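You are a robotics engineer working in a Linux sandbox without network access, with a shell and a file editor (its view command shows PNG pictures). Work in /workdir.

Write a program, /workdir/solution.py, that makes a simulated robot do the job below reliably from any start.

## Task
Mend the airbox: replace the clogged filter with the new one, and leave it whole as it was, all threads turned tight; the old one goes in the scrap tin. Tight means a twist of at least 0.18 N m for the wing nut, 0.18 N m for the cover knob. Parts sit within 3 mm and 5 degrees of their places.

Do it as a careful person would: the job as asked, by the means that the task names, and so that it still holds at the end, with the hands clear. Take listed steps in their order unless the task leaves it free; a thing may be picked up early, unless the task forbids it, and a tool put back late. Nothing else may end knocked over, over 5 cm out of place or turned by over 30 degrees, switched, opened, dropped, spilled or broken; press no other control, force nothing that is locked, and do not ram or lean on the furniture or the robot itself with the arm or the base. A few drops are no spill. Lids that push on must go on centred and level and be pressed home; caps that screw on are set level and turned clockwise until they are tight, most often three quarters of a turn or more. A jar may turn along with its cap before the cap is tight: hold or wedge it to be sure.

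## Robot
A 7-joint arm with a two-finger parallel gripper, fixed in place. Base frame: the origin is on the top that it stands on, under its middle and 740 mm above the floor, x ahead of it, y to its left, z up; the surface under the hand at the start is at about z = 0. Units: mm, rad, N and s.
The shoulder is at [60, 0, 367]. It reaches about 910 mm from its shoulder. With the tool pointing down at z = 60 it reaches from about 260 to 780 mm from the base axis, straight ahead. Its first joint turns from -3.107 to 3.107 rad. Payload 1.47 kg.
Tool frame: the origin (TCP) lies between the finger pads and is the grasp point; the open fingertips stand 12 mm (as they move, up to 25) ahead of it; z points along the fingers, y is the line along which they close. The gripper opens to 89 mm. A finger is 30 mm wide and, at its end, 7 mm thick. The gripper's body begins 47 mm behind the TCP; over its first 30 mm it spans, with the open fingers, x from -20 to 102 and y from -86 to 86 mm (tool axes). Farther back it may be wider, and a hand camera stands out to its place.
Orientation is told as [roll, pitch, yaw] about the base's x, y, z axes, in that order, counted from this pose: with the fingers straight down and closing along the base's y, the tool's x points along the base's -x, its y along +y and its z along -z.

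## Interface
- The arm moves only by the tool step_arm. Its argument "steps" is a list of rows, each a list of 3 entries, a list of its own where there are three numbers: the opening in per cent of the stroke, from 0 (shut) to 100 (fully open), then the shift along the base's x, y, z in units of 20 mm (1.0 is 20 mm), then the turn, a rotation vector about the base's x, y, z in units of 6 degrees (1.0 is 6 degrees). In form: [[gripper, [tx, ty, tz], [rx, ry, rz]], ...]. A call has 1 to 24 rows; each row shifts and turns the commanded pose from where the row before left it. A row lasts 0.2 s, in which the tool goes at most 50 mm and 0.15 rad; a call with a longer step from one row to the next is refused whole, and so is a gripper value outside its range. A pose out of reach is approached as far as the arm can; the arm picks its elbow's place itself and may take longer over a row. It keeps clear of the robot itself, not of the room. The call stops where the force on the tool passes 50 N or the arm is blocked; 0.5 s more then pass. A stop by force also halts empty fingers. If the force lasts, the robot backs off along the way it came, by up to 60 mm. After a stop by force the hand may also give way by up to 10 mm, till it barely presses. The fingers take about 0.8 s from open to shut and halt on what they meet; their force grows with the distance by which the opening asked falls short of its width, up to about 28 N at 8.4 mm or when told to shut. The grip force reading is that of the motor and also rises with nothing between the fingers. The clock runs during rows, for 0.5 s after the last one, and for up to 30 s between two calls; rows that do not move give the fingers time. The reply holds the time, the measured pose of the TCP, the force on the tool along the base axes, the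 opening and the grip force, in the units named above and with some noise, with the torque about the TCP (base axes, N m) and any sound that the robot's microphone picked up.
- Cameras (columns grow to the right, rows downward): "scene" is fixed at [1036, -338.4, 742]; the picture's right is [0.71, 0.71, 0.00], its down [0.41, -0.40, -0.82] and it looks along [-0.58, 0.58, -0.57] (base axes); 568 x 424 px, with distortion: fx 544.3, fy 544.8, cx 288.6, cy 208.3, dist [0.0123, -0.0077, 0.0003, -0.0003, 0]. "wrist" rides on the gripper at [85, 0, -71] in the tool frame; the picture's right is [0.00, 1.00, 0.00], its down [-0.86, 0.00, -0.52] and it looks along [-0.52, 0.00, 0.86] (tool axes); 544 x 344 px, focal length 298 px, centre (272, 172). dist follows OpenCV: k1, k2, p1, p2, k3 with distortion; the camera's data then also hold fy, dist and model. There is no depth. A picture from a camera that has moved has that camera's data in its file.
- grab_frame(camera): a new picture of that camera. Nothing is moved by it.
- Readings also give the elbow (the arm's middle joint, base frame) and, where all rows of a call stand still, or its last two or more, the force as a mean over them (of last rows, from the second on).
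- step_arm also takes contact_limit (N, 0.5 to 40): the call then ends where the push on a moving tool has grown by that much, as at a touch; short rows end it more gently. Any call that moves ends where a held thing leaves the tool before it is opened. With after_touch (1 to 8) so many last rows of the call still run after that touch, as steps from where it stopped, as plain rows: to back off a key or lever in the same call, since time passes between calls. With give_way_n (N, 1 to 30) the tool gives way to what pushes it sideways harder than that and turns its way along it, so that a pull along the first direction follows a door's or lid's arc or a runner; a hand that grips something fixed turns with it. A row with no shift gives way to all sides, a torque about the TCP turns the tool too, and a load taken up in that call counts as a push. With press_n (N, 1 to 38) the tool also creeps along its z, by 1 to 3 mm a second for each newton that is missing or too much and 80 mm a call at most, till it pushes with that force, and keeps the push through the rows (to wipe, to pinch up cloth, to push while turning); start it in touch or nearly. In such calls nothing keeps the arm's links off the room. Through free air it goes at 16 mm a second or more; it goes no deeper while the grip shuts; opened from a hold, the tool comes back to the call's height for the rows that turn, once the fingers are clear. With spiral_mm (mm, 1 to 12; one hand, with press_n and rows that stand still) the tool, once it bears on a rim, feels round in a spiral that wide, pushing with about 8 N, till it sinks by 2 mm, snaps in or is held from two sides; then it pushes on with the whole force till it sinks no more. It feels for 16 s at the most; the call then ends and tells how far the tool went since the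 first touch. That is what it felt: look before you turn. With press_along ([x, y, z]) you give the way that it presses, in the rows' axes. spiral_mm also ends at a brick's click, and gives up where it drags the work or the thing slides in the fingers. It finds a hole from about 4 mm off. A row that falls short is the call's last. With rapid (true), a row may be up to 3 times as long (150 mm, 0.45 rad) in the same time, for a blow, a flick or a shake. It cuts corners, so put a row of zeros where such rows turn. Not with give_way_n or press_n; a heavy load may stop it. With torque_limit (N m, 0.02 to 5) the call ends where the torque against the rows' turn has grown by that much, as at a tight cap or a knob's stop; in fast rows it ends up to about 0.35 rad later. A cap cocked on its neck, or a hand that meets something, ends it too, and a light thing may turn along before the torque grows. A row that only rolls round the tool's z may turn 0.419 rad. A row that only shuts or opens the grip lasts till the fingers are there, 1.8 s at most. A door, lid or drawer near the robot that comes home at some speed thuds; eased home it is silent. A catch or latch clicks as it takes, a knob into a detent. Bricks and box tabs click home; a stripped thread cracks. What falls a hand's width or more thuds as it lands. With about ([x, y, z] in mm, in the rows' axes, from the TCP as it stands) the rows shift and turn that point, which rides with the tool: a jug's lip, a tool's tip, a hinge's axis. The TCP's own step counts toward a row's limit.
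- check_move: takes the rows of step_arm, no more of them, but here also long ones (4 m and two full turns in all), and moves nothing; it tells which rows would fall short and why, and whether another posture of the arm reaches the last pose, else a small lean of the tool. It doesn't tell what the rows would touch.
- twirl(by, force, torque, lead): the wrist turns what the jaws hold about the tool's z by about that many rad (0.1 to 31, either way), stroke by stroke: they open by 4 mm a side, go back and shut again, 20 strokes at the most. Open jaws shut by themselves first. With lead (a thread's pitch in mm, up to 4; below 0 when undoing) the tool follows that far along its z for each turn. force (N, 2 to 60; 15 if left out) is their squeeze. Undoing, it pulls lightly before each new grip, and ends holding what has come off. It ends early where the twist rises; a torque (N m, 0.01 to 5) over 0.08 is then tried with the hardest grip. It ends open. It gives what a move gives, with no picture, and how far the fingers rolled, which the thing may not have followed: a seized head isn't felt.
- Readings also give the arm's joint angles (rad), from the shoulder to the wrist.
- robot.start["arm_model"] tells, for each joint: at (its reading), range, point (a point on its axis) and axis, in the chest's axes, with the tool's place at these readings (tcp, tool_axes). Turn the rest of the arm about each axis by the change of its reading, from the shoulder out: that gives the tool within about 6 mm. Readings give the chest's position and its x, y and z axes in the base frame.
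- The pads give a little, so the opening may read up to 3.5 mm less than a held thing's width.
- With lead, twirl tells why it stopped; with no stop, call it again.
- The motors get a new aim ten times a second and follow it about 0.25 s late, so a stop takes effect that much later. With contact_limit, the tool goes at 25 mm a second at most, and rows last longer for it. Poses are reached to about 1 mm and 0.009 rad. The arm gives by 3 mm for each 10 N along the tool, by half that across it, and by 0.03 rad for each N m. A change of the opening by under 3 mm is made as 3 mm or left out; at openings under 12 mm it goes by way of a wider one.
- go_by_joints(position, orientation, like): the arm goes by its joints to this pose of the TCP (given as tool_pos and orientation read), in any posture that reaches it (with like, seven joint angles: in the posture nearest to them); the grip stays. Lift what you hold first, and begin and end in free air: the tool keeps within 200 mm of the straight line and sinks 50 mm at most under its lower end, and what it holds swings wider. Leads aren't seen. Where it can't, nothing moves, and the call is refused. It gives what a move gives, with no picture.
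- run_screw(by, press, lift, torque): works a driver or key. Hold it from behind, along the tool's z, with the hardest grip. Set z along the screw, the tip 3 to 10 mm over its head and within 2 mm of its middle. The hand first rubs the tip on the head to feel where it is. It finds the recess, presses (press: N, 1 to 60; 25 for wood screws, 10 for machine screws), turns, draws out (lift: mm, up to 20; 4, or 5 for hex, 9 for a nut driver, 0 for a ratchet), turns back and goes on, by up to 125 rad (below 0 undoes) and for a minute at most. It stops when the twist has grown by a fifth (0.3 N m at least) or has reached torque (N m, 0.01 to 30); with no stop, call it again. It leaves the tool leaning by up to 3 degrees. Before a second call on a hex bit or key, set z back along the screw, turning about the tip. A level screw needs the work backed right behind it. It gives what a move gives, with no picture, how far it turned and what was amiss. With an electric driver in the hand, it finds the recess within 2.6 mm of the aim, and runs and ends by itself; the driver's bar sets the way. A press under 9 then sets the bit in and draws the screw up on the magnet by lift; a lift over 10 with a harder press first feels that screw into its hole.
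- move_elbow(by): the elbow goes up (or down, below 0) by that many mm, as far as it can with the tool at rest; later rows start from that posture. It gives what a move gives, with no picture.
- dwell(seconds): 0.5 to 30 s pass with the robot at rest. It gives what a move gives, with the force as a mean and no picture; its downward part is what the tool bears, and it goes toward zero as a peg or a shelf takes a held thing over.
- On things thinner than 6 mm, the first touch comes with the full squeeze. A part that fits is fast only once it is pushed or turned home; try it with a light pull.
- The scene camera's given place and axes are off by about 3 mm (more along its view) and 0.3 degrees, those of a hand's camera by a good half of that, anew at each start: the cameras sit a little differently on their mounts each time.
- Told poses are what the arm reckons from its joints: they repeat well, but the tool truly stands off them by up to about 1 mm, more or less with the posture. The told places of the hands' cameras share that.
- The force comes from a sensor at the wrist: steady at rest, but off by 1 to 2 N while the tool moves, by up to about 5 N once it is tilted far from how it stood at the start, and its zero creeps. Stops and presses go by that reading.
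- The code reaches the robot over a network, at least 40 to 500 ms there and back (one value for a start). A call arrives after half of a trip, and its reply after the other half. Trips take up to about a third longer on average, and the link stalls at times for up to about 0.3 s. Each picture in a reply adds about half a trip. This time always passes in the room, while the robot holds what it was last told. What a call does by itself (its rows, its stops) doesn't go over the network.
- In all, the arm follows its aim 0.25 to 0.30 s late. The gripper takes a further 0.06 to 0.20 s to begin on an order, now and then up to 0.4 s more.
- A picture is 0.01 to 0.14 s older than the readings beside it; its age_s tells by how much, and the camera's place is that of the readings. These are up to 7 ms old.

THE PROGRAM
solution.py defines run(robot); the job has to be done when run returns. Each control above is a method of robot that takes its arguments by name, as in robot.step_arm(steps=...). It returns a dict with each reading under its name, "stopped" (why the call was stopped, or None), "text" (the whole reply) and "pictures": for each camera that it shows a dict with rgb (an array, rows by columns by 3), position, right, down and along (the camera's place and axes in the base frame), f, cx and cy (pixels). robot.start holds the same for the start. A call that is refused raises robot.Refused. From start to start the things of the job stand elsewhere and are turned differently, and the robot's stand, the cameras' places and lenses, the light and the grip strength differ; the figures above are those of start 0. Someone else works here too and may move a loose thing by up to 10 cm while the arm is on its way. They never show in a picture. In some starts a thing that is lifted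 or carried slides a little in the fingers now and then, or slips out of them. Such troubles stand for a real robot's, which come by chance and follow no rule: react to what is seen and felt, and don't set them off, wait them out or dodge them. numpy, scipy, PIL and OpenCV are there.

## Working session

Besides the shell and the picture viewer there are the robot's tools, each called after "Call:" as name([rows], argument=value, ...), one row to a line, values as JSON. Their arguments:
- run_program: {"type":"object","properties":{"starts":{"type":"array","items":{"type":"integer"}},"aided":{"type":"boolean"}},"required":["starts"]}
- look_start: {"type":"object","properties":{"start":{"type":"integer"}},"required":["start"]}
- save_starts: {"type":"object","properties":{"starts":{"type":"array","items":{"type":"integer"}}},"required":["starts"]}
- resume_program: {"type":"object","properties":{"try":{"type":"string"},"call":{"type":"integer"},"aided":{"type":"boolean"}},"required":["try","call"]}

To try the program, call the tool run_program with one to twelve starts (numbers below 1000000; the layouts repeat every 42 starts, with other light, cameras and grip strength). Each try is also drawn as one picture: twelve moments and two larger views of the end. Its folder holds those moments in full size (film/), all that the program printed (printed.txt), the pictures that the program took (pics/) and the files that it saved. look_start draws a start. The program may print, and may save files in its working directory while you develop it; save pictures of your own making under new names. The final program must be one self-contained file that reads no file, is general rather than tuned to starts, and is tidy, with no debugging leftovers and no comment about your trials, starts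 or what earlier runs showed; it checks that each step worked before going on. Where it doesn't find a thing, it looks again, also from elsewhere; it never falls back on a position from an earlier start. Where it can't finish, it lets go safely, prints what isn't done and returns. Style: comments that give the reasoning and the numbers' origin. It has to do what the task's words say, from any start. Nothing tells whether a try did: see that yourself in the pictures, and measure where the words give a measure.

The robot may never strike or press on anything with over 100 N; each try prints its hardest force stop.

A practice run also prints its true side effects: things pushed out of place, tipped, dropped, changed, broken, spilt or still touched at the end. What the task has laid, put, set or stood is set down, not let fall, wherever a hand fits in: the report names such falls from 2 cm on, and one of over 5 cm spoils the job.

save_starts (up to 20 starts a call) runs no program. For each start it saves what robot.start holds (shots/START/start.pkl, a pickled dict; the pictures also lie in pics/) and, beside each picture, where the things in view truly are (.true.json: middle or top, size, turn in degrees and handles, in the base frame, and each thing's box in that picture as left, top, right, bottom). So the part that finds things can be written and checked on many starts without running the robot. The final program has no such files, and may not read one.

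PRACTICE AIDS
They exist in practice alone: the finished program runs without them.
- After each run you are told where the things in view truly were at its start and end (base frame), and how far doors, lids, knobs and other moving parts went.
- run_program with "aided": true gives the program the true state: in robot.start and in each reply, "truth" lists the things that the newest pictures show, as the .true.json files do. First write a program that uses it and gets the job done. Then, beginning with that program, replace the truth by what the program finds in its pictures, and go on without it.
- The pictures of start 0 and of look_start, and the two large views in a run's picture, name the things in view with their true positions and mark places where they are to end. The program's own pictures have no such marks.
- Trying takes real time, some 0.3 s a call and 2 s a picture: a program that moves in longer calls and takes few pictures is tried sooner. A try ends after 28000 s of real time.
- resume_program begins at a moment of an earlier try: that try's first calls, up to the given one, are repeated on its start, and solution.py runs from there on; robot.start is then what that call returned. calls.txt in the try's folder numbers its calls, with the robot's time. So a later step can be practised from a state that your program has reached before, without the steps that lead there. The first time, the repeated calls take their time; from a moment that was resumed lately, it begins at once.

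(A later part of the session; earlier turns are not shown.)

```bash
cd /workdir && cat src/20_view.py src/30_find.py src/35_fallen.py
```

```text
# ---------------------------------------------------------------- pictures

def finger_reach(width):
    """How far the fingertips stand ahead of the TCP at an opening.

    The fingers swing on 55 mm links, which gives the stated 12 mm when open
    and 25 mm when nearly shut.
    """
    return math.sqrt(55 ** 2 - (width / 2 - 8.9) ** 2) - 30


class Plan:
    """A square, level patch of the room on a grid: rows run along y, columns along x."""

    def __init__(self, centre, half, step):
        self.centre, self.step = np.array(centre[:2], float), step
        self.n = int(round(half / step))
        line = np.arange(-self.n, self.n + 1) * step
        self.x, self.y = np.meshgrid(self.centre[0] + line, self.centre[1] + line)

    def points(self, z):
        return np.dstack([self.x, self.y, np.full_like(self.x, z)])

    def distance(self, xy):
        return np.hypot(self.x - xy[0], self.y - xy[1])

    def best(self, score):
        """Place and value of a map's highest cell."""
        i = np.unravel_index(np.argmax(score), score.shape)
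        return np.array([self.x[i], self.y[i]]), float(score[i])

    def ring(self, radius, width):
        """Weights round a circle, adding up to 1, and the direction of each from the middle."""
        patch = Plan((0, 0), radius + 2.5 * width, self.step)
        weights = np.exp(-0.5 * ((patch.distance((0, 0)) - radius) / width) ** 2)
        return weights / weights.sum(), np.arctan2(patch.y, patch.x)


class View:
    """One picture with its camera.

    `mount` corrects the told pose of the camera: a shift and a rotation vector,
    both in the camera's own axes. `hand` is (TCP, tool axes, opening) for the
    wrist camera, so that the fingers can be masked out. `wood` is the colour of
    the bench, if that is known.
    """

    def __init__(self, picture, mount=np.zeros(6), hand=None, wood=None):
        self.picture, self.hand, self.wood = picture, hand, wood
        self.rgb = np.asarray(picture["rgb"], np.float32)
        told = np.array([picture[k] for k in ("right", "down", "along")], float)
        self.origin = np.array(picture["position"], float) + mount[:3] @ told
        self.axes = Rotation.from_rotvec(mount[3:]).as_matrix() @ told
        self.clear = np.ones(self.rgb.shape[:2], np.float32)
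        if hand is not None:
            self.mask_fingers(*hand)

    def corrected(self, mount, wood=None):
        return View(self.picture, mount, self.hand, wood)

    def mask_fingers(self, tcp, axes, width):
        tip = finger_reach(width)
        # Two boxes a side, 1.5 mm oversize: the pad, and the wider link behind it.
        for side in (-1, 1):
            for thick, front, back in ((9, tip + 1.5, -20), (16, tip - 12, -30), (44, tip - 38, -45)):
                self.mask([tcp + axes @ [x, side * y, z] for x in (-16.5, 16.5)
                           for y in (width / 2 - 1, width / 2 + thick) for z in (front, back)])

    def mask(self, corners):
        """Leave out what lies behind the convex body with these corners."""
        u, v = self.project(np.array(corners))
        hull = cv2.convexHull(np.round(np.c_[u, v]).astype(np.int32))
        cv2.fillConvexPoly(self.clear, hull, 0)

    def project(self, points):
        p = self.picture
        c = (points - self.origin) @ self.axes.T
        depth = np.maximum(c[..., 2], 1)
        x, y = np.clip(c[..., 0] / depth, -3, 3), np.clip(c[..., 1] / depth, -3, 3)
        if p.get("dist") is not None:
            k1, k2, p1, p2, k3 = p["dist"]
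            rr = np.minimum(x * x + y * y, 1.5)
            k = 1 + rr * (k1 + rr * (k2 + rr * k3))
            x, y = (x * k + 2 * p1 * x * y + p2 * (rr + 2 * x * x),
                    y * k + 2 * p2 * x * y + p1 * (rr + 2 * y * y))
        return p["cx"] - 0.5 + p["f"] * x, p["cy"] - 0.5 + p.get("fy", p["f"]) * y

    def sample(self, points, image=None):
        """The picture's (or a like-sized map's) values at a 2-D array of points, and which are seen."""
        u, v = (a.astype(np.float32) for a in self.project(points))
        values = cv2.remap(self.rgb if image is None else image, u, v, cv2.INTER_LINEAR,
                           borderMode=cv2.BORDER_REPLICATE)
        return values, cv2.remap(self.clear, u, v, cv2.INTER_LINEAR) > 0.99

    @cached_property
    def logs(self):
        """Logarithms of red and of the ratios green to red and blue to red."""
        r, g, b = np.log(cv2.GaussianBlur(self.rgb, (0, 0), 0.8) + 4).transpose(2, 0, 1)
        return np.dstack([r, g - r, b - r])

    @cached_property
    def tone(self):
        """The same, less those of bare bench, which takes out exposure and colour cast."""
        return self.logs - (wood_colour([self]) if self.wood is None else self.wood)

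    @cached_property
    def shades(self):
        """Three measures that are 0 for wood.

        Hue is above 0 for yellow, below for red and 0 for greys; black is high for dark
        greys, but not for shadows, which keep the wood's colour.
        """
        red, green, blue = self.tone.transpose(2, 0, 1)
        return {"light": red.copy(), "hue": green - 0.35 * blue, "black": blue - 0.6 * red}


def wood_colour(views):
    """Wood fills most of any wide view, and is the one large surface with far less blue than red."""
    pixels = np.concatenate([v.logs[v.clear > 0] for v in views])
    wood = (pixels[:, 2] < -0.5) & (abs(pixels[:, 1] + 0.38) < 0.28)
    return np.median(pixels[wood] if wood.sum() > 500 else pixels, axis=0)


# ---------------------------------------------------------------- finding things

# Seen from above, the parts are level circles: (radius, height), the hole first.
CIRCLES = {KNOB: [(3.2, 19)], COVER: [(3.5, 103), (19.7, 103)], SEAL: [(3.2, 12), (7.3, 12)],
           NUT: [(4, 12), (8.3, 12)], LID: [(4.1, 23), (60.3, 9)],
           OLD_FILTER: [(35, 46), (58, 46)], NEW_FILTER: [(35, 46), (58, 46)]}
# Shades along other circles: (radius, height, shade, a value that fails, a value that passes).
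TINTS = {KNOB: [(12, 19, "light", -0.25, -0.5), (27, 0, "light", -0.9, -0.6), (9, 19, "hue", 0.25, 0.12)],
         COVER: [(radius, z, "light", -0.2, -0.45) for radius, z in ((12, 103), (69, 66), (69, 20))],
         SEAL: [(5.3, 12, "hue", -0.12, -0.3)],
         NUT: [(6, 12, "hue", 0.02, 0.1)],
         LID: [(40, 9, "light", -0.9, -0.6)],
         OLD_FILTER: [(46, 46, "hue", -0.02, -0.1), (46, 46, "hue", -0.31, -0.24)],
         NEW_FILTER: [(46, 46, "hue", -0.13, -0.24), (46, 46, "light", -0.75, -0.45)]}


def convolve(image, kernel):
    return cv2.filter2D(np.float32(image), -1, np.float32(kernel), borderType=cv2.BORDER_CONSTANT)


def edges(tone, knee):
    """A picture's edges as complex numbers; those steeper than `knee`, in tone for each cell, count about fully.

    An edge's direction is doubled, so that it counts whichever side is the darker.
    """
    slope = (cv2.Sobel(tone, cv2.CV_32F, 1, 0) + 1j * cv2.Sobel(tone, cv2.CV_32F, 0, 1)) / 8
    edge = (slope ** 2).sum(axis=2)
    return edge / (abs(edge) + knee ** 2)


def edge_map(view, plan, z, knee=0.06):
    """The edges on a level plane, with the knee given for each mm, and which places are seen."""
    tone, seen = view.sample(plan.points(z), view.logs)
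    seen = cv2.erode(np.uint8(seen), np.ones((3, 3)))
    return edges(tone, knee * plan.step) * seen, seen


def outline_map(edge, seen, weights, normal):
    """For each place, the share of an outline round it that lies on edges running its way."""
    along = convolve(edge.real, weights * np.cos(2 * normal)) + convolve(edge.imag, weights * np.sin(2 * normal))
    return along / np.maximum(convolve(seen, weights), 0.5)


def rim_map(view, plan, radius, z, knee=0.06):
    return outline_map(*edge_map(view, plan, z, knee), *plan.ring(radius, max(0.5, 0.7 * plan.step)))


def tint_map(view, plan, radius, z, shade, fails, passes):
    """For each place, how well a circle round it has a shade."""
    tone, seen = view.sample(plan.points(z), view.shades[shade])
    weights, _ = plan.ring(radius, plan.step)
    return convolve(ramp(tone, fails, passes) * seen, weights) / np.maximum(convolve(seen, weights), 0.5)


def hole_map(view, plan, radius, z):
    """For each place, how much darker it is than the darkest side of a circle just outside the radius."""
    red, seen = view.sample(plan.points(z), view.shades["light"])
    weights, angle = plan.ring(radius + 2, 0.7)
    sides = [weights * np.maximum(np.cos(angle - k * PI / 3) - 0.5, 0) for k in range(6)]
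    around = np.min([convolve(red, side / side.sum()) for side in sides], axis=0)
    return (around - convolve(red, plan.ring(0, radius / 2.5)[0])) * (convolve(seen, weights) > 0.99)


def part_scores(view, plan, part, floor=0):
    """How well each place fits a part that stands upright on a floor, from 0 to 1."""
    score = 1
    for radius, z in CIRCLES[part]:
        score = score * ramp(rim_map(view, plan, radius, floor + z), 0.15, 0.65)
        if radius < 5:
            score = score * ramp(hole_map(view, plan, radius, floor + z), 0.2, 0.7)
    for radius, z, *shade in TINTS[part]:
        score = score * ramp(tint_map(view, plan, radius, floor + z, *shade), 0.3, 0.8)
    return score


def centre_of(view, part, xy, floor, reach=3):
    """The middle of a part that is within reach of xy, to a fraction of a mm, and how well it fits."""
    plan = Plan(xy, CIRCLES[part][-1][0] + reach + 3, 0.4)
    fit = np.mean([rim_map(view, plan, radius, floor + z, 0.15) for radius, z in CIRCLES[part]], axis=0)
    fit *= plan.distance(xy) < reach
    weights = np.maximum(fit - 0.9 * fit.max(), 0) + 1e-12
    return np.array([np.average(line, weights=weights) for line in (plan.x, plan.y)]), float(fit.max())


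def wing_scores(view, xy, floor):
    """For each degree of yaw, how much brass lies where the nut's wings then would."""
    yaws = np.radians(np.arange(180))
    ways = np.c_[np.cos(yaws), np.sin(yaws), 0 * yaws]
    hue, seen = view.sample(np.array([at(xy, floor + z) + side * radius * ways for side in (-1, 1)
                                      for radius, z in ((12, 12), (14, 14), (16, 15), (18, 17))]), view.shades["hue"])
    brass = (ramp(hue, 0.03, 0.2) * seen).mean(axis=0)
    return np.mean([np.roll(brass, k) for k in range(-4, 5)], axis=0)


def find_tin(views, plan, empty=True):
    """How well the scrap tin fits at best, and its block: a square rim, round a yellow label while it is empty."""
    edge, seen = (sum(maps) for maps in zip(*(edge_map(view, plan, TIN_RIM, 0.03) for view in views)))
    label = np.max([tint_map(view, plan, 10, TIN_FLOOR, "hue", 0.08, 0.2) for view in views], axis=0)
    patch, fits = Plan((0, 0), 1.5 * TIN_HALF, plan.step), []
    for yaw in np.radians(np.arange(0, 90, 2)):
        u, v = (abs(patch.points(0)[..., :2] @ unit(yaw + side)) for side in (0, PI / 2))
        # The rim is straight but for the last 15 mm of each side.
        weights = np.exp(-0.5 * ((np.maximum(u, v) - TIN_HALF) / 1.5) ** 2) * (np.minimum(u, v) < TIN_HALF - 15)
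        fit = outline_map(edge, seen, weights / weights.sum(), yaw + (v > u) * PI / 2)
        xy, score = plan.best(fit * (0.5 + 0.5 * ramp(label, 0.1, 0.4)) if empty else fit)
        fits.append((score, Block(xy, 0, TIN_RIM, (TIN_HALF, TIN_HALF), yaw)))
    return max(fits, key=lambda fit: fit[0])


def airbox_scores(view, plan):
    """How well each place fits the closed airbox: a dark drum with lighter things round it."""
    red = view.shades["light"]
    away = np.arctan2(plan.y - view.origin[1], plan.x - view.origin[0])
    steep = np.arctan2(view.origin[2] - 140, plan.distance(view.origin))

    def tone(radius, angle, z):
        return view.sample(np.dstack([plan.x + radius * np.cos(away + angle),
                                      plan.y + radius * np.sin(away + angle), z + 0 * away]), red)

    def mean(values):
        count = sum(seen for _, seen in values)
        return sum(v * seen for v, seen in values) / np.maximum(count, 0.8 * len(values))

    inside = [tone(r, a, z) for z in (80, 135) for r in (30, 60) for a in np.arange(8) * PI / 4]
    # The outline: both flanks, and the far half of the shoulder (radius 20, 50 mm from the axis).
    pairs = [[tone(70 + d, a, z) for d in (-8, 8)] for a in (-PI / 2, PI / 2) for z in (85, 105, 125)]
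    for a in np.linspace(-PI / 2, PI / 2, 9):
        lean = np.arctan2(np.sin(steep), np.cos(steep) * math.cos(a))
        pairs.append([tone(50 + r * np.sin(lean), a, 137 + r * np.cos(lean)) for r in (12, 28)])
    dark = mean([(ramp(v, -0.2, -0.6), seen) for v, seen in inside])
    edge = mean([(ramp(o - i, 0.05, 0.45), si & so) for (i, si), (o, so) in pairs])
    return dark ** 2 * edge


def calibrate(views, axis):
    """The airbox's axis and the error of the camera's mount, from the knob's socket as seen from all sides.

    The nearest views come first. The axis comes out in the arm's own reckoning, which is what
    the moves need. Returns None if the socket is not there.
    """
    (radius, height), = CIRCLES[KNOB]
    top, sightings, reach = KNOB.seat + height, [], 30
    for view in views:
        plan = Plan(axis, reach + 8, 0.5)
        xy, depth = plan.best(hole_map(view, plan, radius, top) * (plan.distance(axis) < reach))
        xy, fit = centre_of(view, KNOB, xy, KNOB.seat)
        if depth > 0.3 and fit > 0.5:
            sightings.append((view, view.project(at(xy, top))))
            axis, reach = xy, 10

    def misfit(x):
        # Each term is scaled by its scatter: 0.4 px, 2 mm and 0.003 rad for the mount, 0.5 mm in height.
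        pixels = [np.subtract(view.corrected(x[:6]).project(x[6:]), seen) for view, seen in sightings]
        return np.r_[np.ravel(pixels) / 0.4, x[:3] / 2, x[3:6] / 0.003, (x[8] - top) / 0.5]

    if len(sightings) >= 4:
        fit = least_squares(misfit, np.r_[np.zeros(6), axis, top], loss="soft_l1", f_scale=2)
        if np.median(abs(fit.fun)) < 2:
            return fit.x[6:8], fit.x[:6]
    return None


# ---------------------------------------------------------------- fallen parts

def drum(radius, *heights):
    return np.array([at(radius * unit(k * PI / 8), z) for k in range(16) for z in heights])


BOSS = 11  # radius of the boss under the knob
WING = np.array([(x, y, z) for x in (-1.5, 1.5)
                 for y, z in ((8, 2), (12, 2), (19, 8), (20, 16), (18, 19), (13.5, 18), (8, 11))])
# The small parts topple when they fall. pieces: convex bodies that make up the part.
# rests: the ways in which it can lie, as (spin about its axis, tilt). colour: as in TINTS.
Shape = namedtuple("Shape", "pieces rests colour")
SHAPES = {KNOB: Shape([drum(BOSS, 0, 5), drum(15.5, 5, 19)], [(0, PI / 2)], ("black", 0.5, 0.9)),
          SEAL: Shape([drum(7.5, 0, 12)], [(0, PI / 2)], ("hue", -0.12, -0.3)),
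          NUT: Shape([drum(8.3, 0, 12), WING, WING * [1, -1, 1]],
                     [(0, 0), (-0.44, PI / 2), (0.44, PI / 2), (0, 2.32), (0, PI)], ("hue", 0.05, 0.18))}
Lie = namedtuple("Lie", "xy floor tilt azimuth")  # the part's top leans towards the azimuth


def colour_map(view, plan, part, z):
    """How much each place on a level plane has a small part's colour, and which places are seen."""
    shade, fails, passes = SHAPES[part].colour
    tone, seen = view.sample(plan.points(z), view.shades[shade])
    return ramp(tone, fails, passes) * seen, seen


def blob_scores(view, plan, part, floor):
    """For each place, how far it is a patch of a small part's colour that stands alone."""
    colour, seen = colour_map(view, plan, part, floor + part.height / 2)
    inside = convolve(colour, plan.ring(0, part.width / 5)[0])
    around = convolve(np.maximum(colour, ~seen), plan.ring(part.radius + 14, 2)[0])
    # Dark corners abound, and reach 0.67; so the knob's patch has to be a clear one.
    return (inside * ramp(around, 0.4, 0.1)) ** (2 if part is KNOB else 1)


def lie_of(views, part, xy, floor):
    """How a small part near xy lies, from pictures taken all round it; None if it is not there."""
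    plan = Plan(xy, 60, 1)
    near = plan.distance(xy) < 25
    place, score = plan.best(np.mean([part_scores(view, plan, part, floor) for view in views], axis=0) * near)
    if score > 0.5:
        # Upside down the knob shows a hole too, but with the boss's rim round it: 0.5 or more against 0.2.
        boss = np.median([rim_map(view, plan, BOSS, floor + part.height) for view in views], axis=0)
        return Lie(place, floor, PI * (part is KNOB and boss[plan.distance(place) < 2].max() > 0.35), 0)
    # On the bench other brass things reach 0.68; on the airbox there are none.
    fit, lie = silhouette_fit(views, part, plan, floor)
    return lie if fit > (0.5 if floor else 0.7) else None


def silhouette_fit(views, part, plan, floor):
    """The lie near a plan's middle whose silhouettes overlap most with the part's colour, and by how much."""
    xy, patch, z = plan.centre, Plan((0, 0), part.radius + 12, 1), floor + part.height / 2
    colours = [colour_map(view, plan, part, z) for view in views]
    area = sum(convolve(colour, patch.distance((0, 0)) < patch.n) for colour, _ in colours)
    fits = []
    for (spin, tilt), azimuth in product(SHAPES[part].rests, np.arange(36) * PI / 18):
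        turn = Rotation.from_euler("zyz", [spin, tilt, azimuth])
        pieces = [turn.apply(piece - [0, 0, part.height / 2]) for piece in SHAPES[part].pieces]
        middle = at(xy, floor - np.vstack(pieces)[:, 2].min())
        both, either = 0, area + 1
        for view, (colour, seen) in zip(views, colours):
            silhouette = np.zeros(patch.x.shape, np.uint8)
            for piece in pieces:
                rays = piece + middle - view.origin
                cells = (view.origin + rays * (z - view.origin[2]) / rays[:, 2:])[:, :2] - xy + patch.n
                cv2.fillConvexPoly(silhouette, cv2.convexHull(np.int32(np.round(16 * cells))), 1, shift=4)
            both, either = both + convolve(colour, silhouette), either + convolve(seen, silhouette)
        place, score = plan.best(2 * both / either * (plan.distance(xy) < 25))
        fits.append((score, Lie(place, floor, tilt, azimuth)))
    return max(fits, key=lambda fit: fit[0])


# The wide parts come to lean on things, at any angle.
Lean = namedtuple("Lean", "top normal")  # the middle of the part's top, and its axis
LID_BOSS = (17, 23)  # a circle as in CIRCLES; without it the lid looks much the same upside down


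def lean_scores(views, edge_maps, part, tops, normals):
    """How well each of many leans fits a wide part: its circles, hole and shades, in the views that face it."""
    across = np.cross(normals, [0.6, 0, -0.8])
    across /= np.linalg.norm(across, axis=1, keepdims=True)
    spokes = np.stack([math.cos(a) * across + math.sin(a) * np.cross(normals, across)
                       for a in np.arange(16) * PI / 8], axis=1)
    facing = [((v.origin - tops) * normals).sum(axis=1) > 0.3 * np.linalg.norm(v.origin - tops, axis=1) for v in views]

    def circle(radius, z):
        return (tops + (z - part.height) * normals)[:, None] + radius * spokes

    def mean(samples):
        total, count = sum(f * np.mean([value * seen, seen], axis=2) for (value, seen), f in zip(samples, facing))
        return total / np.maximum(count, 1)

    def rim(view, edge_map, radius, z):
        u, v = view.project(circle(radius, z))
        tangent = np.roll(u + 1j * v, 1, axis=1) - np.roll(u + 1j * v, -1, axis=1)
        edge, seen = view.sample(circle(radius, z), edge_map)
        return -((edge @ [1, 1j]) * np.exp(-2j * np.angle(tangent))).real, seen

    def hole(view, _, radius, z):
        (inner, _), (outer, seen) = (view.sample(circle(r, z), view.shades["light"]) for r in (radius / 3, radius + 3))
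        return (np.sort(outer)[:, 2:3] - inner) / 1.5, seen

    def tint(view, radius, z, shade, fails, passes):
        tone, seen = view.sample(circle(radius, z), view.shades[shade])
        return ramp(tone, fails, passes), seen

    fits = [mean((hole if radius < 5 else rim)(*pair, radius, z) for pair in zip(views, edge_maps))
            for radius, z in CIRCLES[part] + [LID_BOSS] * (part is LID)]
    fits += [ramp(mean(tint(view, *circle_tint) for view in views), 0.3, 1) for circle_tint in TINTS[part]]
    return np.prod(np.clip(fits, 0, 1) + 0.02, axis=0)


def lean_of(views, part, xy, reach, taken):
    """How well a wide part within reach of xy, but at none of the places taken, fits at best; and its lean.

    Random leans, half of them resting on the bench and half on something higher, are thinned
    out and improved by random steps, on pictures that are less and less blurred.
    """
    random, count = np.random.default_rng(0), 400000
    tilts, azimuths = 1.65 * np.sqrt(random.random(count)), random.uniform(-PI, PI, count)
    normals = np.c_[np.sin(tilts) * np.cos(azimuths), np.sin(tilts) * np.sin(azimuths), np.cos(tilts)]
    lowest = random.uniform(-130, 130, count).clip(min=0)
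    tops = np.c_[xy + random.uniform(-reach, reach, (count, 2)),
                 lowest + part.radius * np.sin(tilts) + part.height * np.cos(tilts)]
    for place in taken:
        apart = np.linalg.norm(tops[:, :2] - place, axis=1) > 30
        tops, normals = tops[apart], normals[apart]
    for blur, keep, rounds in ((3, 3000, 15), (2, 600, 30), (1, 120, 40), (0.5, 30, 40)):
        maps = [edges(cv2.GaussianBlur(view.logs, (0, 0), blur), 0.05 / math.hypot(blur, 1)) for view in views]
        score = partial(lean_scores, views, [np.dstack([m.real, m.imag]) for m in maps], part)
        scores = np.concatenate([*map(score, np.array_split(tops, 20), np.array_split(normals, 20))])
        best = np.argsort(-scores)[:keep]
        tops, normals, scores = tops[best], normals[best], scores[best]
        for _ in range(rounds):
            shifted, turned = random.normal(tops, 0.8 * blur), random.normal(normals, 0.025 * blur)
            turned /= np.linalg.norm(turned, axis=1, keepdims=True)
            tried = score(shifted, turned)
            better = tried > scores
            tops[better], normals[better], scores[better] = shifted[better], turned[better], tried[better]
    best = np.argmax(scores)
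    return scores[best], Lean(tops[best], normals[best])
```

```bash
cd /workdir && cat src/40_room.py src/50_scout.py
```

```text
# ---------------------------------------------------------------- free space

def outside(a, b):
    """Distance from a corner, given the distances beyond its two faces; below 0 inside."""
    return np.hypot(np.maximum(a, 0), np.maximum(b, 0)) + np.minimum(np.maximum(a, b), 0)


class Block(namedtuple("Block", "xy radius top half yaw", defaults=((0, 0), 0.0))):
    """An upright block with rounded corners; with no half sides it is a cylinder."""

    def distance(self, points):
        offset = points[..., :2] - self.xy
        return outside(abs(offset @ unit(self.yaw)) - self.half[0],
                       abs(offset @ unit(self.yaw + PI / 2)) - self.half[1]) - self.radius


STAND = Block((0, 40), 0, 100, (140, 185))  # the plate that the robot stands on, taken generously
AIRBOX = ["airbox", "stud"]  # its two blocks
UNKNOWN = ["low", "tall"]  # the two maps of all other things
BENCH_RADIUS = 430  # farther from the airbox, wooden walls cannot be told from the bench


def hand_balls(width):
    """The hand as balls (x, y, z, radius) in the tool's axes, from the robot's description."""
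    balls = [(80, 0, -75, 28), (0, 0, -110, 48), (0, 0, -175, 55), (0, 0, -247, 65)]
    for side in (-1, 1):
        balls += [(x, side * (width / 2 + 3), finger_reach(width) - 6, 6) for x in (-9, 9)]
        balls += [(0, side * (width / 2 + 20), -22, 20), (0, side * 55, -75, 32)]
    return np.array(balls, float)


def bare_bench(view):
    """A map of the pixels that show bare bench: wide, wood-coloured patches with no sharp edge."""
    tone = cv2.GaussianBlur(view.tone, (0, 0), 1)
    slope = np.hypot(cv2.Sobel(tone, cv2.CV_32F, 1, 0), cv2.Sobel(tone, cv2.CV_32F, 0, 1)) / 8
    # The grain changes by up to half as much from pixel to pixel.
    smooth = (slope < [0.05, 0.025, 0.04]).all(axis=2)
    red, green, blue = tone.transpose(2, 0, 1)
    # Sheen makes wood nearly as pale as paper; so a patch is judged by its median as well.
    maybe = smooth & (view.clear > 0) & (red > -1.1) & (abs(green) < 0.28) & (abs(blue + 0.1) < 0.48)
    count, labels, stats, _ = cv2.connectedComponentsWithStats(
        cv2.morphologyEx(maybe.astype(np.uint8), cv2.MORPH_OPEN, np.ones((5, 5))), connectivity=4)
    bare = np.zeros(labels.shape, np.uint8)
    for i in range(1, count):
        if stats[i, cv2.CC_STAT_AREA] > 1500 and np.median(blue[labels == i]) < 0.17:
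            bare[labels == i] = 1
    # Growing by two pixels gives back what the edges' blur took, and closes specks.
    return cv2.dilate(bare, np.ones((5, 5))).astype(np.float32)


class Room:
    """What is in the way: known things as blocks, and all else that was not seen to be bare bench."""

    def __init__(self, axis, views, blocks):
        self.axis, self.plan = axis, Plan(axis, BENCH_RADIUS + 120, 4)
        self.blocks = {"stand": STAND, **blocks}
        self.barred = []  # poses to which the hand did not get
        free = np.zeros(self.plan.x.shape, bool)
        for view in views:
            bare, seen = view.sample(self.plan.points(0), bare_bench(view))
            free |= seen & (bare > 0.9)
        # Bench is seen past a narrow thing from one side or another. Those that could be
        # taken for one of the small parts are marked by their colour.
        for part in SHAPES:
            colour, seen = (sum(maps) for maps in zip(*(colour_map(view, self.plan, part, 8) for view in views)))
            free &= cv2.dilate(np.uint8(colour > 0.6 * seen), np.ones((5, 5))) == 0
        # Known things may go away, so their places count as bench, shadows included.
        for block in blocks.values():
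            free |= block.distance(self.plan.points(0)) < 30
        far = self.plan.distance(axis) > BENCH_RADIUS
        # Of other things only the outline is known. Narrow ones are taken to be low, and those
        # over 45 mm across to be as tall as the leaflet, but for the stand's deep shadow.
        other = ~free & ~far & (STAND.distance(self.plan.points(0)) > 75)
        disc = cv2.getStructuringElement(cv2.MORPH_ELLIPSE, (11, 11))
        wide = cv2.morphologyEx(other.astype(np.uint8), cv2.MORPH_OPEN, disc) > 0
        self.unknown = {"low": (self.distance_map(~free), 25), "tall": (self.distance_map(wide | far), 270)}

    def distance_map(self, taken):
        outside, inside = (cv2.distanceTransform(m.astype(np.uint8), cv2.DIST_L2, 5) for m in (~taken, taken))
        return (outside - inside) * self.plan.step

    def clearance(self, points, ignore=()):
        """Distance of points from the nearest thing."""
        cell = np.round((points[..., :2] - self.plan.centre) / self.plan.step).astype(int) + self.plan.n
        cell = np.clip(cell, 0, 2 * self.plan.n)
        things = [(side[cell[..., 1], cell[..., 0]], top)
                  for name, (side, top) in self.unknown.items() if name not in ignore]
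        things += [(b.distance(points), b.top) for name, b in self.blocks.items() if name not in ignore]
        return np.min([outside(side, points[..., 2] - top) for side, top in things], axis=0)

    def hand_clearance(self, pose, width, ignore=()):
        balls = hand_balls(width)
        centres = pose.tcp[..., None, :] + balls[:, :3] @ pose.axes.T
        return (self.clearance(centres, ignore) - balls[:, 3]).min(axis=-1)

    def merit(self, pose, width, ignore=()):
        """How good a pose is, as mm of room for hand and forearm; 35 is as good as any."""
        bars = sum(np.linalg.norm(p.tcp - pose.tcp) < 20 and (p.turn * pose.turn.inv()).magnitude() < 0.6
                   for p in self.barred)
        _, wrist, ahead = posture(pose)
        arm = self.clearance(wrist - np.outer([0, 70, 140], ahead)).min() - 55
        over_bench = (pose.tcp + pose.axes @ [102, 0, -47])[2]  # the camera's lowest corner
        return min(self.hand_clearance(pose, width, ignore), arm, over_bench, 70 * ease(pose) - 20, 35) - 40 * bars

    def merit_along(self, way, width, ignore):
        """The merit of the worst of some poses in a tight place, where 5 mm of room will do.

        Known things come first; unknown ones may well be lower than they are taken to be.
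        """
        known, unknown = (min(self.merit(pose, width, ignore + more) for pose in way) for more in (UNKNOWN, []))
        return min(known, 5) + min(unknown, 0) / 20

    def place(self, part, xy):
        self.blocks[part.name] = Block(xy, part.radius, part.height)

    def stack_up(self, parts):
        """Note which parts are on the airbox."""
        top = max([SPIGOT_TOP] + [part.seat + part.height for part in parts if part.radius > NUT.radius])
        self.blocks["airbox"] = self.blocks["airbox"]._replace(top=top)

    def free_spot(self, part):
        """The best place for a part to wait: how much room it has there, and where it is."""
        spots = Plan(self.axis, BENCH_RADIUS, 10).points(0).reshape(-1, 3)
        floor = self.clearance(spots, [part.name]) - part.radius
        spots, floor = spots[floor >= min(5, floor.max())], floor[floor >= min(5, floor.max())]
        hand = np.sort([self.hand_clearance(Pose(spots + [0, 0, part.hold], yaw), part.opening, [part.name])
                        for yaw in np.arange(12) * PI / 6], axis=0)[-5]
        # On the way there the hand's body is higher than the leaflet; the part and the fingers' links must pass it.
        way = np.min([self.clearance(at(self.axis, 200) + t * (spots - at(self.axis, 0)), AIRBOX)
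                      for t in (0.4, 0.6, 0.8, 1)], axis=0) - max(part.radius, 60)
        radii = np.arange(250, 801, 10)
        easy = [min(ease(Pose(at(SHOULDER[:2] + [r, 0], z + part.hold), -PI)) for z in (0, STUD_TOP + 15))
                for r in radii]
        easy = np.interp(np.linalg.norm(spots[:, :2] - SHOULDER[:2], axis=1), radii, easy, -1, -1)
        swing = LEFT_LIMIT - np.arctan2(spots[:, 1], spots[:, 0] - SHOULDER[0])
        room = np.min([floor, 1.5 * hand, 3 * way, 90 * easy - 15, 150 * swing], axis=0)
        # Room counts up to 35 mm; beyond that, nearer the airbox is better, being farther from the bench's edge.
        best = np.argmax(room.clip(max=35) - 0.08 * np.linalg.norm(spots[:, :2] - self.axis, axis=1))
        return room[best], spots[best, :2]

    def share_out(self, orders):
        """Spots for all parts, chosen in the first of the orders that leaves each 22 mm of room, else in the best."""
        plans = []
        for order in orders:
            trial, spots, least = copy(self), {}, 22
            trial.blocks = dict(self.blocks)
            for part in order:
                room, spots[part] = trial.free_spot(part)
                trial.place(part, spots[part])
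                least = min(least, room)
            plans.append((least, spots))
        least, spots = max(plans, key=lambda plan: plan[0])
        if least < 0:
            raise Trouble("there is no room on the bench for the parts")
        return spots

    def room_to_pitch(self, part, pitch):
        """A pose on free bench with the hand pitched, and room to get there from upright; None if there is none."""
        spots = Plan(self.axis, BENCH_RADIUS, 20).points(0).reshape(-1, 3)
        floor = self.clearance(spots, [part.name])
        places, floor, options = spots[floor > 30] + [0, 0, 26], floor[floor > 30], []
        for yaw in np.arange(24) * PI / 12:
            rooms = np.minimum(self.hand_clearance(Pose(places, yaw, pitch), part.opening, [part.name]), floor / 2)
            options += [(room, Pose(tcp, wound(tcp, yaw), pitch)) for tcp, room in zip(places, rooms) if room > 0]
        for _, pose in sorted(options, key=lambda option: -option[0]):
            upright = pose._replace(pitch=0).at_height(STUD_TOP + 45)
            way = [pose] + [pose.at_height(80).towards(upright, t) for t in (0, 0.25, 0.5, 1)]
            if all(ease(p) > 0.3 and self.merit(p, part.opening, [part.name]) > 0 for p in way):
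                return pose
        return None


# ---------------------------------------------------------------- moving about and looking

TRAVEL_Z = 240  # empty fingers pass 25 mm over the closed airbox
ABOVE_ALL = 300  # and here over the leaflet, which is 265 mm high
FOUND = 0.45  # of a score of 1; other things with a hole stay under this once they are marked down


class Grip(namedtuple("Grip", "side pitch higher", defaults=(0,))):
    """A way to hold a part: by its middle, or a filter by its wall, which is at 43.3 mm to one side."""

    def pose(self, xy, z, yaw):
        # The pads' patch of contact, 9.5 mm ahead of the TCP, is to lie at the wall's mid line.
        offset = 9.5 * math.sin(self.pitch) * unit(yaw) + self.side * 43.3 * unit(yaw + PI / 2)
        return Pose(at(xy + offset, z + self.higher), yaw, self.pitch)

    def poses(self, xy, z, yaw=0.0, period=PI / 12):
        """All poses within the wrist's range whose yaw is `yaw` and a whole number of periods."""
        middle = yaw_for(xy, 0)
        count = int(PI / period) + 1
        yaws = middle + wrap(yaw - middle, period) + period * np.arange(-count, count + 1)
        return [self.pose(xy, z, y) for y in yaws if abs(y - middle) < 2.8]


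UPRIGHT = Grip(0, 0.0)


def within_reach(xy, far=650):
    """The nearest place over which the upright hand can turn freely, high up."""
    way = xy - SHOULDER[:2]
    return SHOULDER[:2] + way * np.clip(np.linalg.norm(way), 320, far) / np.linalg.norm(way)


class Scout:
    """Takes the hand's camera about the room, and finds things with it."""

    def __init__(self, robot):
        self.scene, self.arm = View(robot.start["pictures"]["scene"]), Arm(robot)
        self.mount, self.wood = np.zeros(6), None
        self.axis = self.room = None

    def travel(self, pose, z=TRAVEL_Z):
        """Go up, and across until over a pose; higher if the fingertips would pass near something tall."""
        arm = self.arm
        tips = np.linspace(at(arm.tcp, z - 25), at(pose.tcp, z - 25), 12)[3:]
        if self.room and self.room.clearance(tips, self.room.blocks).min() < 30:
            z = max(z, ABOVE_ALL)
        if arm.pose.tcp[2] < z - 2:
            arm.move(arm.pose.at_height(z))
        if not pose.pitch and abs(arm.pose.pitch) < 0.02:
            turn = yaw_for(arm.pose.tcp, yaw_for(pose.tcp, pose.yaw)) - arm.pose.yaw
            if abs(turn) > 0.8:
                arm.roll(turn)
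                arm.tidy_elbow()
        arm.fly(pose.at_height(z))

    def best_pose(self, poses, width, ignore):
        """The pose with most room, also for the way to it; of equals, the least turn from here."""
        def score(pose):
            merit = min(self.room.merit(p, width, ignore) for p in (pose, pose.at_height(TRAVEL_Z)))
            return merit - 2 * abs(pose.yaw - self.arm.pose.yaw) + 50 * easy_way(self.arm.pose, pose, TRAVEL_Z)
        return max(poses, key=score)

    def look(self):
        """A picture from the hand, after a row of rest, since it may be 0.14 s older than its pose."""
        arm = self.arm
        arm.rest()
        picture = arm.robot.grab_frame(camera="wrist")["pictures"]["wrist"]
        return View(picture, self.mount, (arm.tcp, arm.axes, arm.width), self.wood)

    def look_at(self, xy):
        """A picture of a place from travelling height, and from short of it: the camera sees little behind itself."""
        poses = [Pose(at(within_reach(xy - 50 * unit(p.yaw)), TRAVEL_Z), p.yaw) for p in UPRIGHT.poses(xy, TRAVEL_Z)]
        self.travel(self.best_pose([p for p in poses if (xy - p.tcp[:2]) @ unit(p.yaw) > 30], 89, []))
        self.arm.open_to(89)
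        return self.look()

    def look_round(self, xy, z):
        """Four pictures from over a place, a quarter turn apart."""
        arm = self.arm
        way = math.copysign(1, arm.reading["joint angles"][6])
        self.travel(Pose(at(xy, z), yaw_for(xy, way * 0.75 * PI)), max(z, ABOVE_ALL))
        arm.move(arm.pose.at_height(z))
        views = [self.look()]
        for _ in range(3):
            arm.roll(way * PI / 2)
            views.append(self.look())
        return views

    def look_closely(self, xy, floor):
        """Pictures of a place from three sides, each from as low as there is room for the hand."""
        centre, views = within_reach(xy, 700), []
        for roll in sorted((-2, 0, 2), reverse=self.arm.reading["joint angles"][6] > 0):
            self.travel(Pose(at(centre, 0), yaw_for(centre, roll)), max(TRAVEL_Z, floor + 80))
            self.arm.open_to(89)
            # The camera's axis meets the tool's 69 mm ahead of the TCP.
            high = self.arm.pose
            lower = map(high.at_height, np.arange(floor + 80, high.tcp[2], 40))
            self.arm.move(next((pose for pose in lower if self.room.merit(pose, 89) > 10), high))
            views.append(self.look())
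        return views

    def viewpoints(self, xy):
        """Ever wider looks for something that should be at xy: (views, the patch to search)."""
        if self.room:
            yield [self.look_at(xy)], (xy, 190)
        for centre in [xy] + [self.axis + 150 * unit(k * PI / 2) for k in range(4)]:
            yield self.look_round(within_reach(centre), ABOVE_ALL), (centre, 340)

    def survey(self):
        """Find the airbox, then the new filter, the tin and the free bench around it."""
        self.arm.open_to(89)
        for guess in self.airbox_guesses():
            high = self.look_round(within_reach(guess, 600), 400)
            self.wood = wood_colour(high)
            plan = Plan(guess, 120, 4)
            guess, score = plan.best(np.mean([airbox_scores(v.corrected(self.mount, self.wood), plan) for v in high], axis=0))
            found = score > 0.3 and calibrate(self.look_round(guess, TRAVEL_Z) + high, guess)
            if found:
                break
        else:
            raise Trouble("the airbox was not found")
        self.axis, self.mount = found
        high = [view.corrected(self.mount, self.wood) for view in high]
        first = [(high, (self.axis, BENCH_RADIUS))]
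        xy = self.search_part(NEW_FILTER, chain(first, self.viewpoints(self.axis)))
        if xy is None:
            raise Trouble("the new filter was not found")
        tin = self.search_tin(chain(first, self.viewpoints(self.axis)))
        self.room = Room(self.axis, high, {"airbox": Block(self.axis, 78, COVER.seat + COVER.height),
                                           "stud": Block(self.axis, 5, KNOB.seat + KNOB.height),
                                           NEW_FILTER.name: Block(xy, NEW_FILTER.radius, NEW_FILTER.height),
                                           "tin": tin})

    def airbox_guesses(self):
        """Places that look like the airbox. The scene camera suggests where the hand's camera looks first."""
        plan = Plan(SHOULDER, 800, 10)
        bearing = np.arctan2(plan.y, plan.x - SHOULDER[0])
        reach = (plan.distance(SHOULDER) > 250) & (abs(bearing) < LEFT_LIMIT)
        hint = (airbox_scores(self.scene, plan) + 0.01) * reach
        while hint.any():
            towards = bearing.flat[np.argmax(hint)]
            # Swing round on a circle well inside the room's walls, with the camera facing outwards.
            now = math.atan2(self.arm.tcp[1], self.arm.tcp[0] - SHOULDER[0])
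            for angle in np.linspace(now, min(towards, 1.6), math.ceil(abs(towards - now) / 0.7) + 1)[1:]:
                xy = SHOULDER[:2] + 380 * unit(angle)
                self.arm.fly(Pose(at(xy, 400), yaw_for(xy, math.copysign(2.5, self.arm.reading["joint angles"][6]))))
            score = airbox_scores(self.look(), plan) * reach
            guess, best = plan.best((score + hint) * (score > 0.35))
            if best:
                yield guess
            hint *= abs(bearing - towards) > 0.4

    def search_part(self, part, looks):
        """Where a part stands on the bench, from the first of the looks that shows it."""
        for views, patch in looks:
            plan = Plan(*patch, 1.5 if part in FILTERS else 1)
            score = np.max([part_scores(view, plan, part) for view in views], axis=0)
            if self.room:
                score *= np.where(self.room.clearance(plan.points(0), [part.name]) > 0, 1, 0.6)
            xy, best = plan.best(score)
            if best > FOUND:
                return xy
        return None

    def search_fallen(self, part):
        """How a small part lies, by a close look at each lone patch of its colour."""
        start, tried = self.room.blocks[part.name].xy, []
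        lie = part is KNOB and gap(start, self.axis) < 2 * COVER.radius and self.search_cover()
        if lie:
            return lie
        # The nut and the seal are carried over the lid, and may also lodge on the stud's end.
        perches = () if part is KNOB else ((STUD_TOP - 7, 10), (LID_TOP, LID.radius))
        for views, patch in self.viewpoints(start):
            plan = Plan(*patch, 1)
            floors = [(0, self.room.clearance(plan.points(0), [part.name, "tall"]) > 3)]
            for floor, allowed in floors + [(z, plan.distance(self.axis) < radius) for z, radius in perches]:
                score = allowed * np.max([scores(view, plan, part, floor) for view in views
                                          for scores in (blob_scores, part_scores)], axis=0)
                for xy in (xy for xy, z in tried if z == floor):
                    score *= plan.distance(xy) > 20
                xy, best = plan.best(score)
                lie = best > FOUND and lie_of(self.look_closely(xy, floor), part, xy, floor)
                if lie:
                    return lie
                tried += [(xy, floor)] * (best > FOUND)
        return None

    def search_cover(self):
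        """The knob's lie on the cover's shoulder, if it is there. Both are the same grey, so only its hole shows."""
        (radius, height), = CIRCLES[KNOB]
        plan, views = Plan(self.axis, 75, 1), self.look_round(self.axis, ABOVE_ALL)
        # If the knob is tilted, the views differ by 2 mm. The hole gives 1.4 or more, bare cover 0.2.
        holes = [cv2.dilate(hole_map(view, plan, radius, COVER_SHOULDER + height), np.ones((5, 5))) for view in views]
        xy, depth = plan.best(np.mean(holes, axis=0) * (abs(plan.distance(self.axis) - 45) < 20))
        return Lie(xy, COVER_SHOULDER, 0, 0) if depth > 0.5 else None

    def search_askew(self, part):
        """How a wide part lies, made sure of by a second look from in front of its top."""
        blocks = self.room.blocks
        taken = [blocks[other.name].xy for other in CIRCLES if other is not part and other.name in blocks]
        # Other things fit by up to 0.12. The lid's rims are faint, and it gets 0.11 when upside down.
        enough = 0.125 if part is LID else 0.2
        for views, patch in self.viewpoints(blocks[part.name].xy):
            xy = self.search_part(part, [(views, patch)])
            score, lean = lean_of(views, part, *patch, taken) if xy is None else (1, Lean(at(xy, part.height), UP))
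            if score > enough / 2:
                views = self.look_round(within_reach(lean.top[:2] + 120 * lean.normal[:2]), ABOVE_ALL)
                score, lean = lean_of(views, part, lean.top[:2], 60, taken)
                if score > enough:
                    return lean
        return None

    @staticmethod
    def search_tin(looks):
        for views, patch in looks:
            score, tin = find_tin(views, Plan(*patch, 2))
            if score > 0.55:
                return tin
        raise Trouble("the scrap tin was not found")

    def wings_on_stud(self):
        """The yaw of the nut's wings, from two sides, as the seal and the stud may hide one."""
        pose = self.best_pose(UPRIGHT.poses(self.axis, STUD_TOP + 33), 89, AIRBOX)
        self.travel(pose)
        self.arm.open_to(89)
        self.arm.move(pose)
        scores = wing_scores(self.look(), self.axis, NUT.seat)
        self.arm.roll(math.copysign(PI / 2, self.arm.reading["joint angles"][6]))
        return math.radians(np.argmax(scores + wing_scores(self.look(), self.axis, NUT.seat)))
```

```bash
cd /workdir && sed -n 1,250p src/60_job.py
```

```text
# ---------------------------------------------------------------- the job

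STACK = (KNOB, COVER, SEAL, NUT, LID)
# Who chooses a spot on the bench first: those that roll should, but wide ones may have to.
PARKING_ORDERS = (STACK, (COVER, KNOB, SEAL, NUT, LID), (COVER, KNOB, LID, SEAL, NUT))
# The upright hand's body would meet the stud while it holds a filter; these pitches clear it by 5 mm.
WALL_GRIPS = [Grip(side, pitch) for side in (-1, 1) for pitch in (-0.54, 0.58)]
# For a filter on its edge. At this slant, only 9 mm less of the finger fits into its bore.
STEEP_GRIPS = [Grip(side, 0.95, 9) for side in (-1, 1)]
THREAD_START = {KNOB: 175, NUT: 135.5}  # height of the underside where the thread takes
# A stroke brings the same shape back between the fingers: five of six lobes, or the other wing.
STROKE_ANGLE = {KNOB: 5 * PI / 3, NUT: PI}
LEAD = 1 / (2 * PI)  # mm for each rad
WIDE = 60  # opening that passes over a small part however it lies
# Pitches for handling a fallen part. Below the first the camera meets the bench, beyond the
# last the arm runs out of reach; a part on its side falls upright once it is raised by 0.8 rad.
PITCHES = (-0.35, 0, 0.35, 0.7, 1.0)
TRIES = 10  # for each step
TIGHT = 0.3  # N m: the 0.18 asked, and more than the 0.08 by which a reading scatters


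def carrying_height(part):
    """Height of the TCP at which a part passes over the stud, even after a slide."""
    return STUD_TOP + part.sag + part.hold


class Job(Scout):
    def __init__(self, robot):
        super().__init__(robot)
        self.loose = {NEW_FILTER}  # the parts that stand on the bench; the others are on the airbox
        self.fallen = set()  # those that may not be standing upright
        self.spots = {}  # where on the bench each part is to wait
        self.wings = 0.0  # yaw of the nut, once it is tight again

    # ---- where the parts are

    def leave_on_bench(self, part, xy):
        """Note that a part has to be looked for on the bench, beginning at xy."""
        self.loose.add(part)
        self.room.place(part, xy)
        self.room.stack_up({*STACK, *FILTERS} - self.loose)

    def leave_on_airbox(self, part):
        self.loose.discard(part)
        self.room.blocks.pop(part.name, None)
        self.room.stack_up({*STACK, *FILTERS} - self.loose)

    def sight(self, part):
        """Find a loose part anew, as it may have been moved; and set it upright if it has fallen."""
        xy = self.room.blocks[part.name].xy
        xy = None if part in self.fallen else self.search_part(part, islice(self.viewpoints(xy), 1))
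        if xy is None:
            self.fallen.add(part)
            xy = self.stand_up(part) if part in SHAPES else self.lay_flat(part)
        if xy is None:
            self.leave_on_airbox(part)
            raise Setback(f"the {part.name} was not found")
        self.room.place(part, xy)
        return xy

    # ---- taking and setting down

    @contextmanager
    def heading_for(self, pose):
        """If the hand does not get to this pose, back out, and choose another from then on."""
        try:
            yield
        except Blocked:
            self.room.barred.append(pose)
            self.arm.move(self.arm.pose.at_height(max(self.arm.tcp[2], TRAVEL_Z)), step=30)
            raise

    def approach(self, pose, opening, up=UP):
        """Bring the open hand to 32 mm from a pose; by feel, as things may have been moved or have toppled."""
        arm, near = self.arm, pose._replace(tcp=pose.tcp + 32 * up)
        with self.heading_for(pose):
            self.travel(near, max(TRAVEL_Z, near.tcp[2]))
            arm.open_to(opening)
            if arm.feel(near.tcp[2]):
                raise Blocked("something is in the hand's way")
            arm.move(near)

    def grasp(self, part, pose, grip=UPRIGHT):
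        """Go to a part and close on it. One that is not on the airbox as it should be has to be looked for."""
        try:
            self.approach(pose, part.opening)
            if part in self.loose:
                self.close_on(part, self.aim_closely(part, pose), grip, early=2)
            else:
                # It may sit higher than it should, by as much as the filter's spigot.
                self.close_on(part, pose, grip, early=16)
        except Setback:
            if part not in self.loose:
                self.leave_on_bench(part, self.axis)
            raise

    def aim_closely(self, part, pose):
        """Correct a pose on the bench by a last look from close by, which is also the most exact one."""
        xy, view = self.room.blocks[part.name].xy, self.look()
        plan = Plan(xy, part.radius + 30, 1)
        seen, score = plan.best(part_scores(view, plan, part) * (plan.distance(xy) < 12))
        if score < 0.3:
            raise Setback(f"the {part.name} has been moved")
        pose = pose._replace(tcp=pose.tcp + at(centre_of(view, part, seen, 0)[0] - xy, 0))
        self.arm.move(pose.at_height(pose.tcp[2] + 32))
        return pose

    def close_on(self, part, pose, grip, early, up=UP):
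        """Go the last of the way to a part, where the fingers may touch so much early, and grip it."""
        arm = self.arm
        with self.heading_for(pose):
            arm.feel(pose.tcp @ up, up=up)
            if (arm.tcp - pose.tcp) @ up > early:
                self.release(part, up)
                raise Blocked(f"the fingers do not pass over the {part.name}")
        arm.open_to(0)
        # The pads give up to 3.5 mm, and the seal gives too.
        if not -4 < arm.width - part.width < 4:
            self.release(part, up)
            raise Setback(f"the {part.name} was missed")
        arm.held = part, grip

    def lift(self, more=0):
        """Raise the held part to carrying height; with care where it might catch."""
        arm, (part, _) = self.arm, self.arm.held
        z = carrying_height(part) + more
        if gap(arm.tcp, self.axis) > 60 and part not in self.fallen:
            arm.move(arm.pose.at_height(z), step=30)
        elif arm.pose.tcp[2] < z - 2 and arm.feel(z, limit=15):
            raise Trouble(f"the {part.name} catches on something")

    def carry(self, pose):
        self.lift()
        self.travel(pose, self.arm.pose.tcp[2])

    def release(self, part, up=UP):
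        arm = self.arm
        arm.held = None
        arm.open_to(part.opening)
        arm.move(arm.pose._replace(tcp=arm.pose.tcp + 35 * up), step=20)

    def set_down(self, pose, early):
        """Lower the held part from over a pose until it stands; it may land so much early, having slid."""
        arm, (part, _) = self.arm, self.arm.held
        rest = pose.tcp[2]
        with self.heading_for(pose):
            arm.fly(pose.at_height(rest + part.sag + 35))
            touched = arm.feel(rest + 8) or arm.feel(rest - 18, step=1.5, limit=3)
            if arm.sagging:
                # It hangs by its edge and would not bear another lift. Pressed down, it swings back level.
                arm.feel(rest, step=1.5, limit=8)
            elif not touched or arm.tcp[2] > rest + early:
                raise Blocked(f"the {part.name} cannot be set down")
        self.release(part)

    def park(self):
        """Set the held part on its spot on the bench."""
        part, grip = self.arm.held
        xy = self.spots.get(part)
        if xy is None or self.room.clearance(at(xy, 0), [part.name]) < part.radius:
            xy = self.spots[part] = self.room.free_spot(part)[1]
        pose = self.best_pose(grip.poses(xy, part.hold), part.opening, [part.name])
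        self.carry(pose)
        try:
            self.set_down(pose, early=part.sag + 12)
        except Blocked:
            self.room.blocks[f"something at {xy}"] = Block(xy, part.radius, 25)
            raise
        self.leave_on_bench(part, xy)

    def stand_up(self, part):
        """Get a small part to stand on the bench with room round it; returns where, or None if it is lost."""
        top = np.zeros(3)
        for turns in range(8):
            lie = self.search_fallen(part)
            if not lie:
                return None
            self.room.place(part, lie.xy)
            # On its side the knob's ends look much alike; but its top is where the last turn left it.
            if part is KNOB and top[:2] @ unit(lie.azimuth) < 0:
                lie = lie._replace(azimuth=lie.azimuth + PI)
            room = max(self.room.merit(pose, part.opening, [part.name]) for pose in UPRIGHT.poses(lie.xy, part.hold))
            if not lie.tilt and not lie.floor and (room > 0 or turns):
                return lie.xy
            top = self.turn_over(part, lie)
        raise Trouble(f"the {part.name} cannot be stood up")

    def turn_over(self, part, lie):
        """Take a fallen part to free bench, and pitch the hand to raise it; returns where its top then points."""
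        arm = self.arm
        pose, goal, top = self.plan_turn(part, lie)
        self.travel(pose._replace(pitch=0))
        self.approach(pose, WIDE)
        arm.feel(pose.tcp[2])
        arm.open_to(0)
        if arm.width < part.width / 2:
            self.release(part)
            raise Setback(f"the fallen {part.name} was missed")
        arm.held = part, UPRIGHT
        # The hand only swings round while it is upright, where the wrist is far from flipping over.
        self.carry(pose._replace(pitch=0))
        self.carry(goal._replace(pitch=0))
        self.set_down(goal, early=30)
        self.leave_on_bench(part, goal.tcp[:2])
        arm.fly(goal._replace(pitch=0).at_height(TRAVEL_Z))
        return top

    def plan_turn(self, part, lie):
        """The poses in which to take a fallen part and to set it down, and where its top then points."""
        room, ignore = self.room, [part.name] + AIRBOX * bool(lie.floor)
        goals = [goal for goal in (room.room_to_pitch(part, pitch) for pitch in PITCHES) if goal]
        if not goals:
            raise Trouble(f"there is no room to stand the {part.name} up")
        # On the airbox the fingers have to close past the stud, with the hand's body on the outside.
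        yaws = [math.atan2(*(self.axis - lie.xy)[::-1])] if lie.floor else lie.azimuth + np.arange(12) * PI / 6
        top, plans = at(math.sin(lie.tilt) * unit(lie.azimuth), math.cos(lie.tilt)), []
        for yaw, pitch in product(yaws, [0] if lie.floor else PITCHES):
            # The pads' lowest corner goes to the floor. Held near it, the part also reaches the bench as soon as they do.
            pose = Pose(at(lie.xy, lie.floor + 24 * math.cos(pitch) + 15 * abs(math.sin(pitch))), wound(lie.xy, yaw), pitch)
            pose = pose._replace(tcp=pose.tcp - at(pose.axes @ [-8 if pitch >= 0 else 4, 0, 18], 0))
            way = (pose, pose.at_height(TRAVEL_Z), pose._replace(pitch=pitch / 2).at_height(TRAVEL_Z))
            merit = room.merit_along(way, WIDE, ignore)
            for goal in goals:
                after = (goal.turn * pose.turn.inv()).apply(top)
                # Then the top is to end high, and a pitch has to be worth its poorer hold.
                plans.append((merit + after[2] - abs(pitch) / 2, pose, goal, after))
        return max(plans, key=lambda plan: plan[0])[1:]

    def lay_flat(self, part):
        """Get a wide part to stand on the bench, or in the tin; returns where, or None if it is lost."""
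        for _ in range(4):
            lean = self.search_askew(part)
            if not lean:
                return None
            self.room.place(part, lean.top[:2])
            if lean.normal[2] > 0.9 and lean.top[2] < part.height + 3.5 + TIN_FLOOR * (part is OLD_FILTER):
                return lean.top[:2]
            pose, grip, normal = self.plan_askew(part, lean)
            self.travel(pose._replace(pitch=0))
            self.approach(pose, part.opening, normal)
            self.close_on(part, pose, grip, early=6, up=normal)
            # Until it is level, its lower edge hangs up to 27 mm deeper.
            self.lift(27)
            self.park()
        raise Trouble(f"the {part.name} cannot be laid flat")

    def plan_askew(self, part, lean):
        """The best grip that, tilted along with a leaning part, keeps the jaws level: pose, grip and the way out."""
        faces, grips = [lean], WALL_GRIPS if part in FILTERS else [UPRIGHT]
        if part in FILTERS and lean.normal[2] < 0.5:
```

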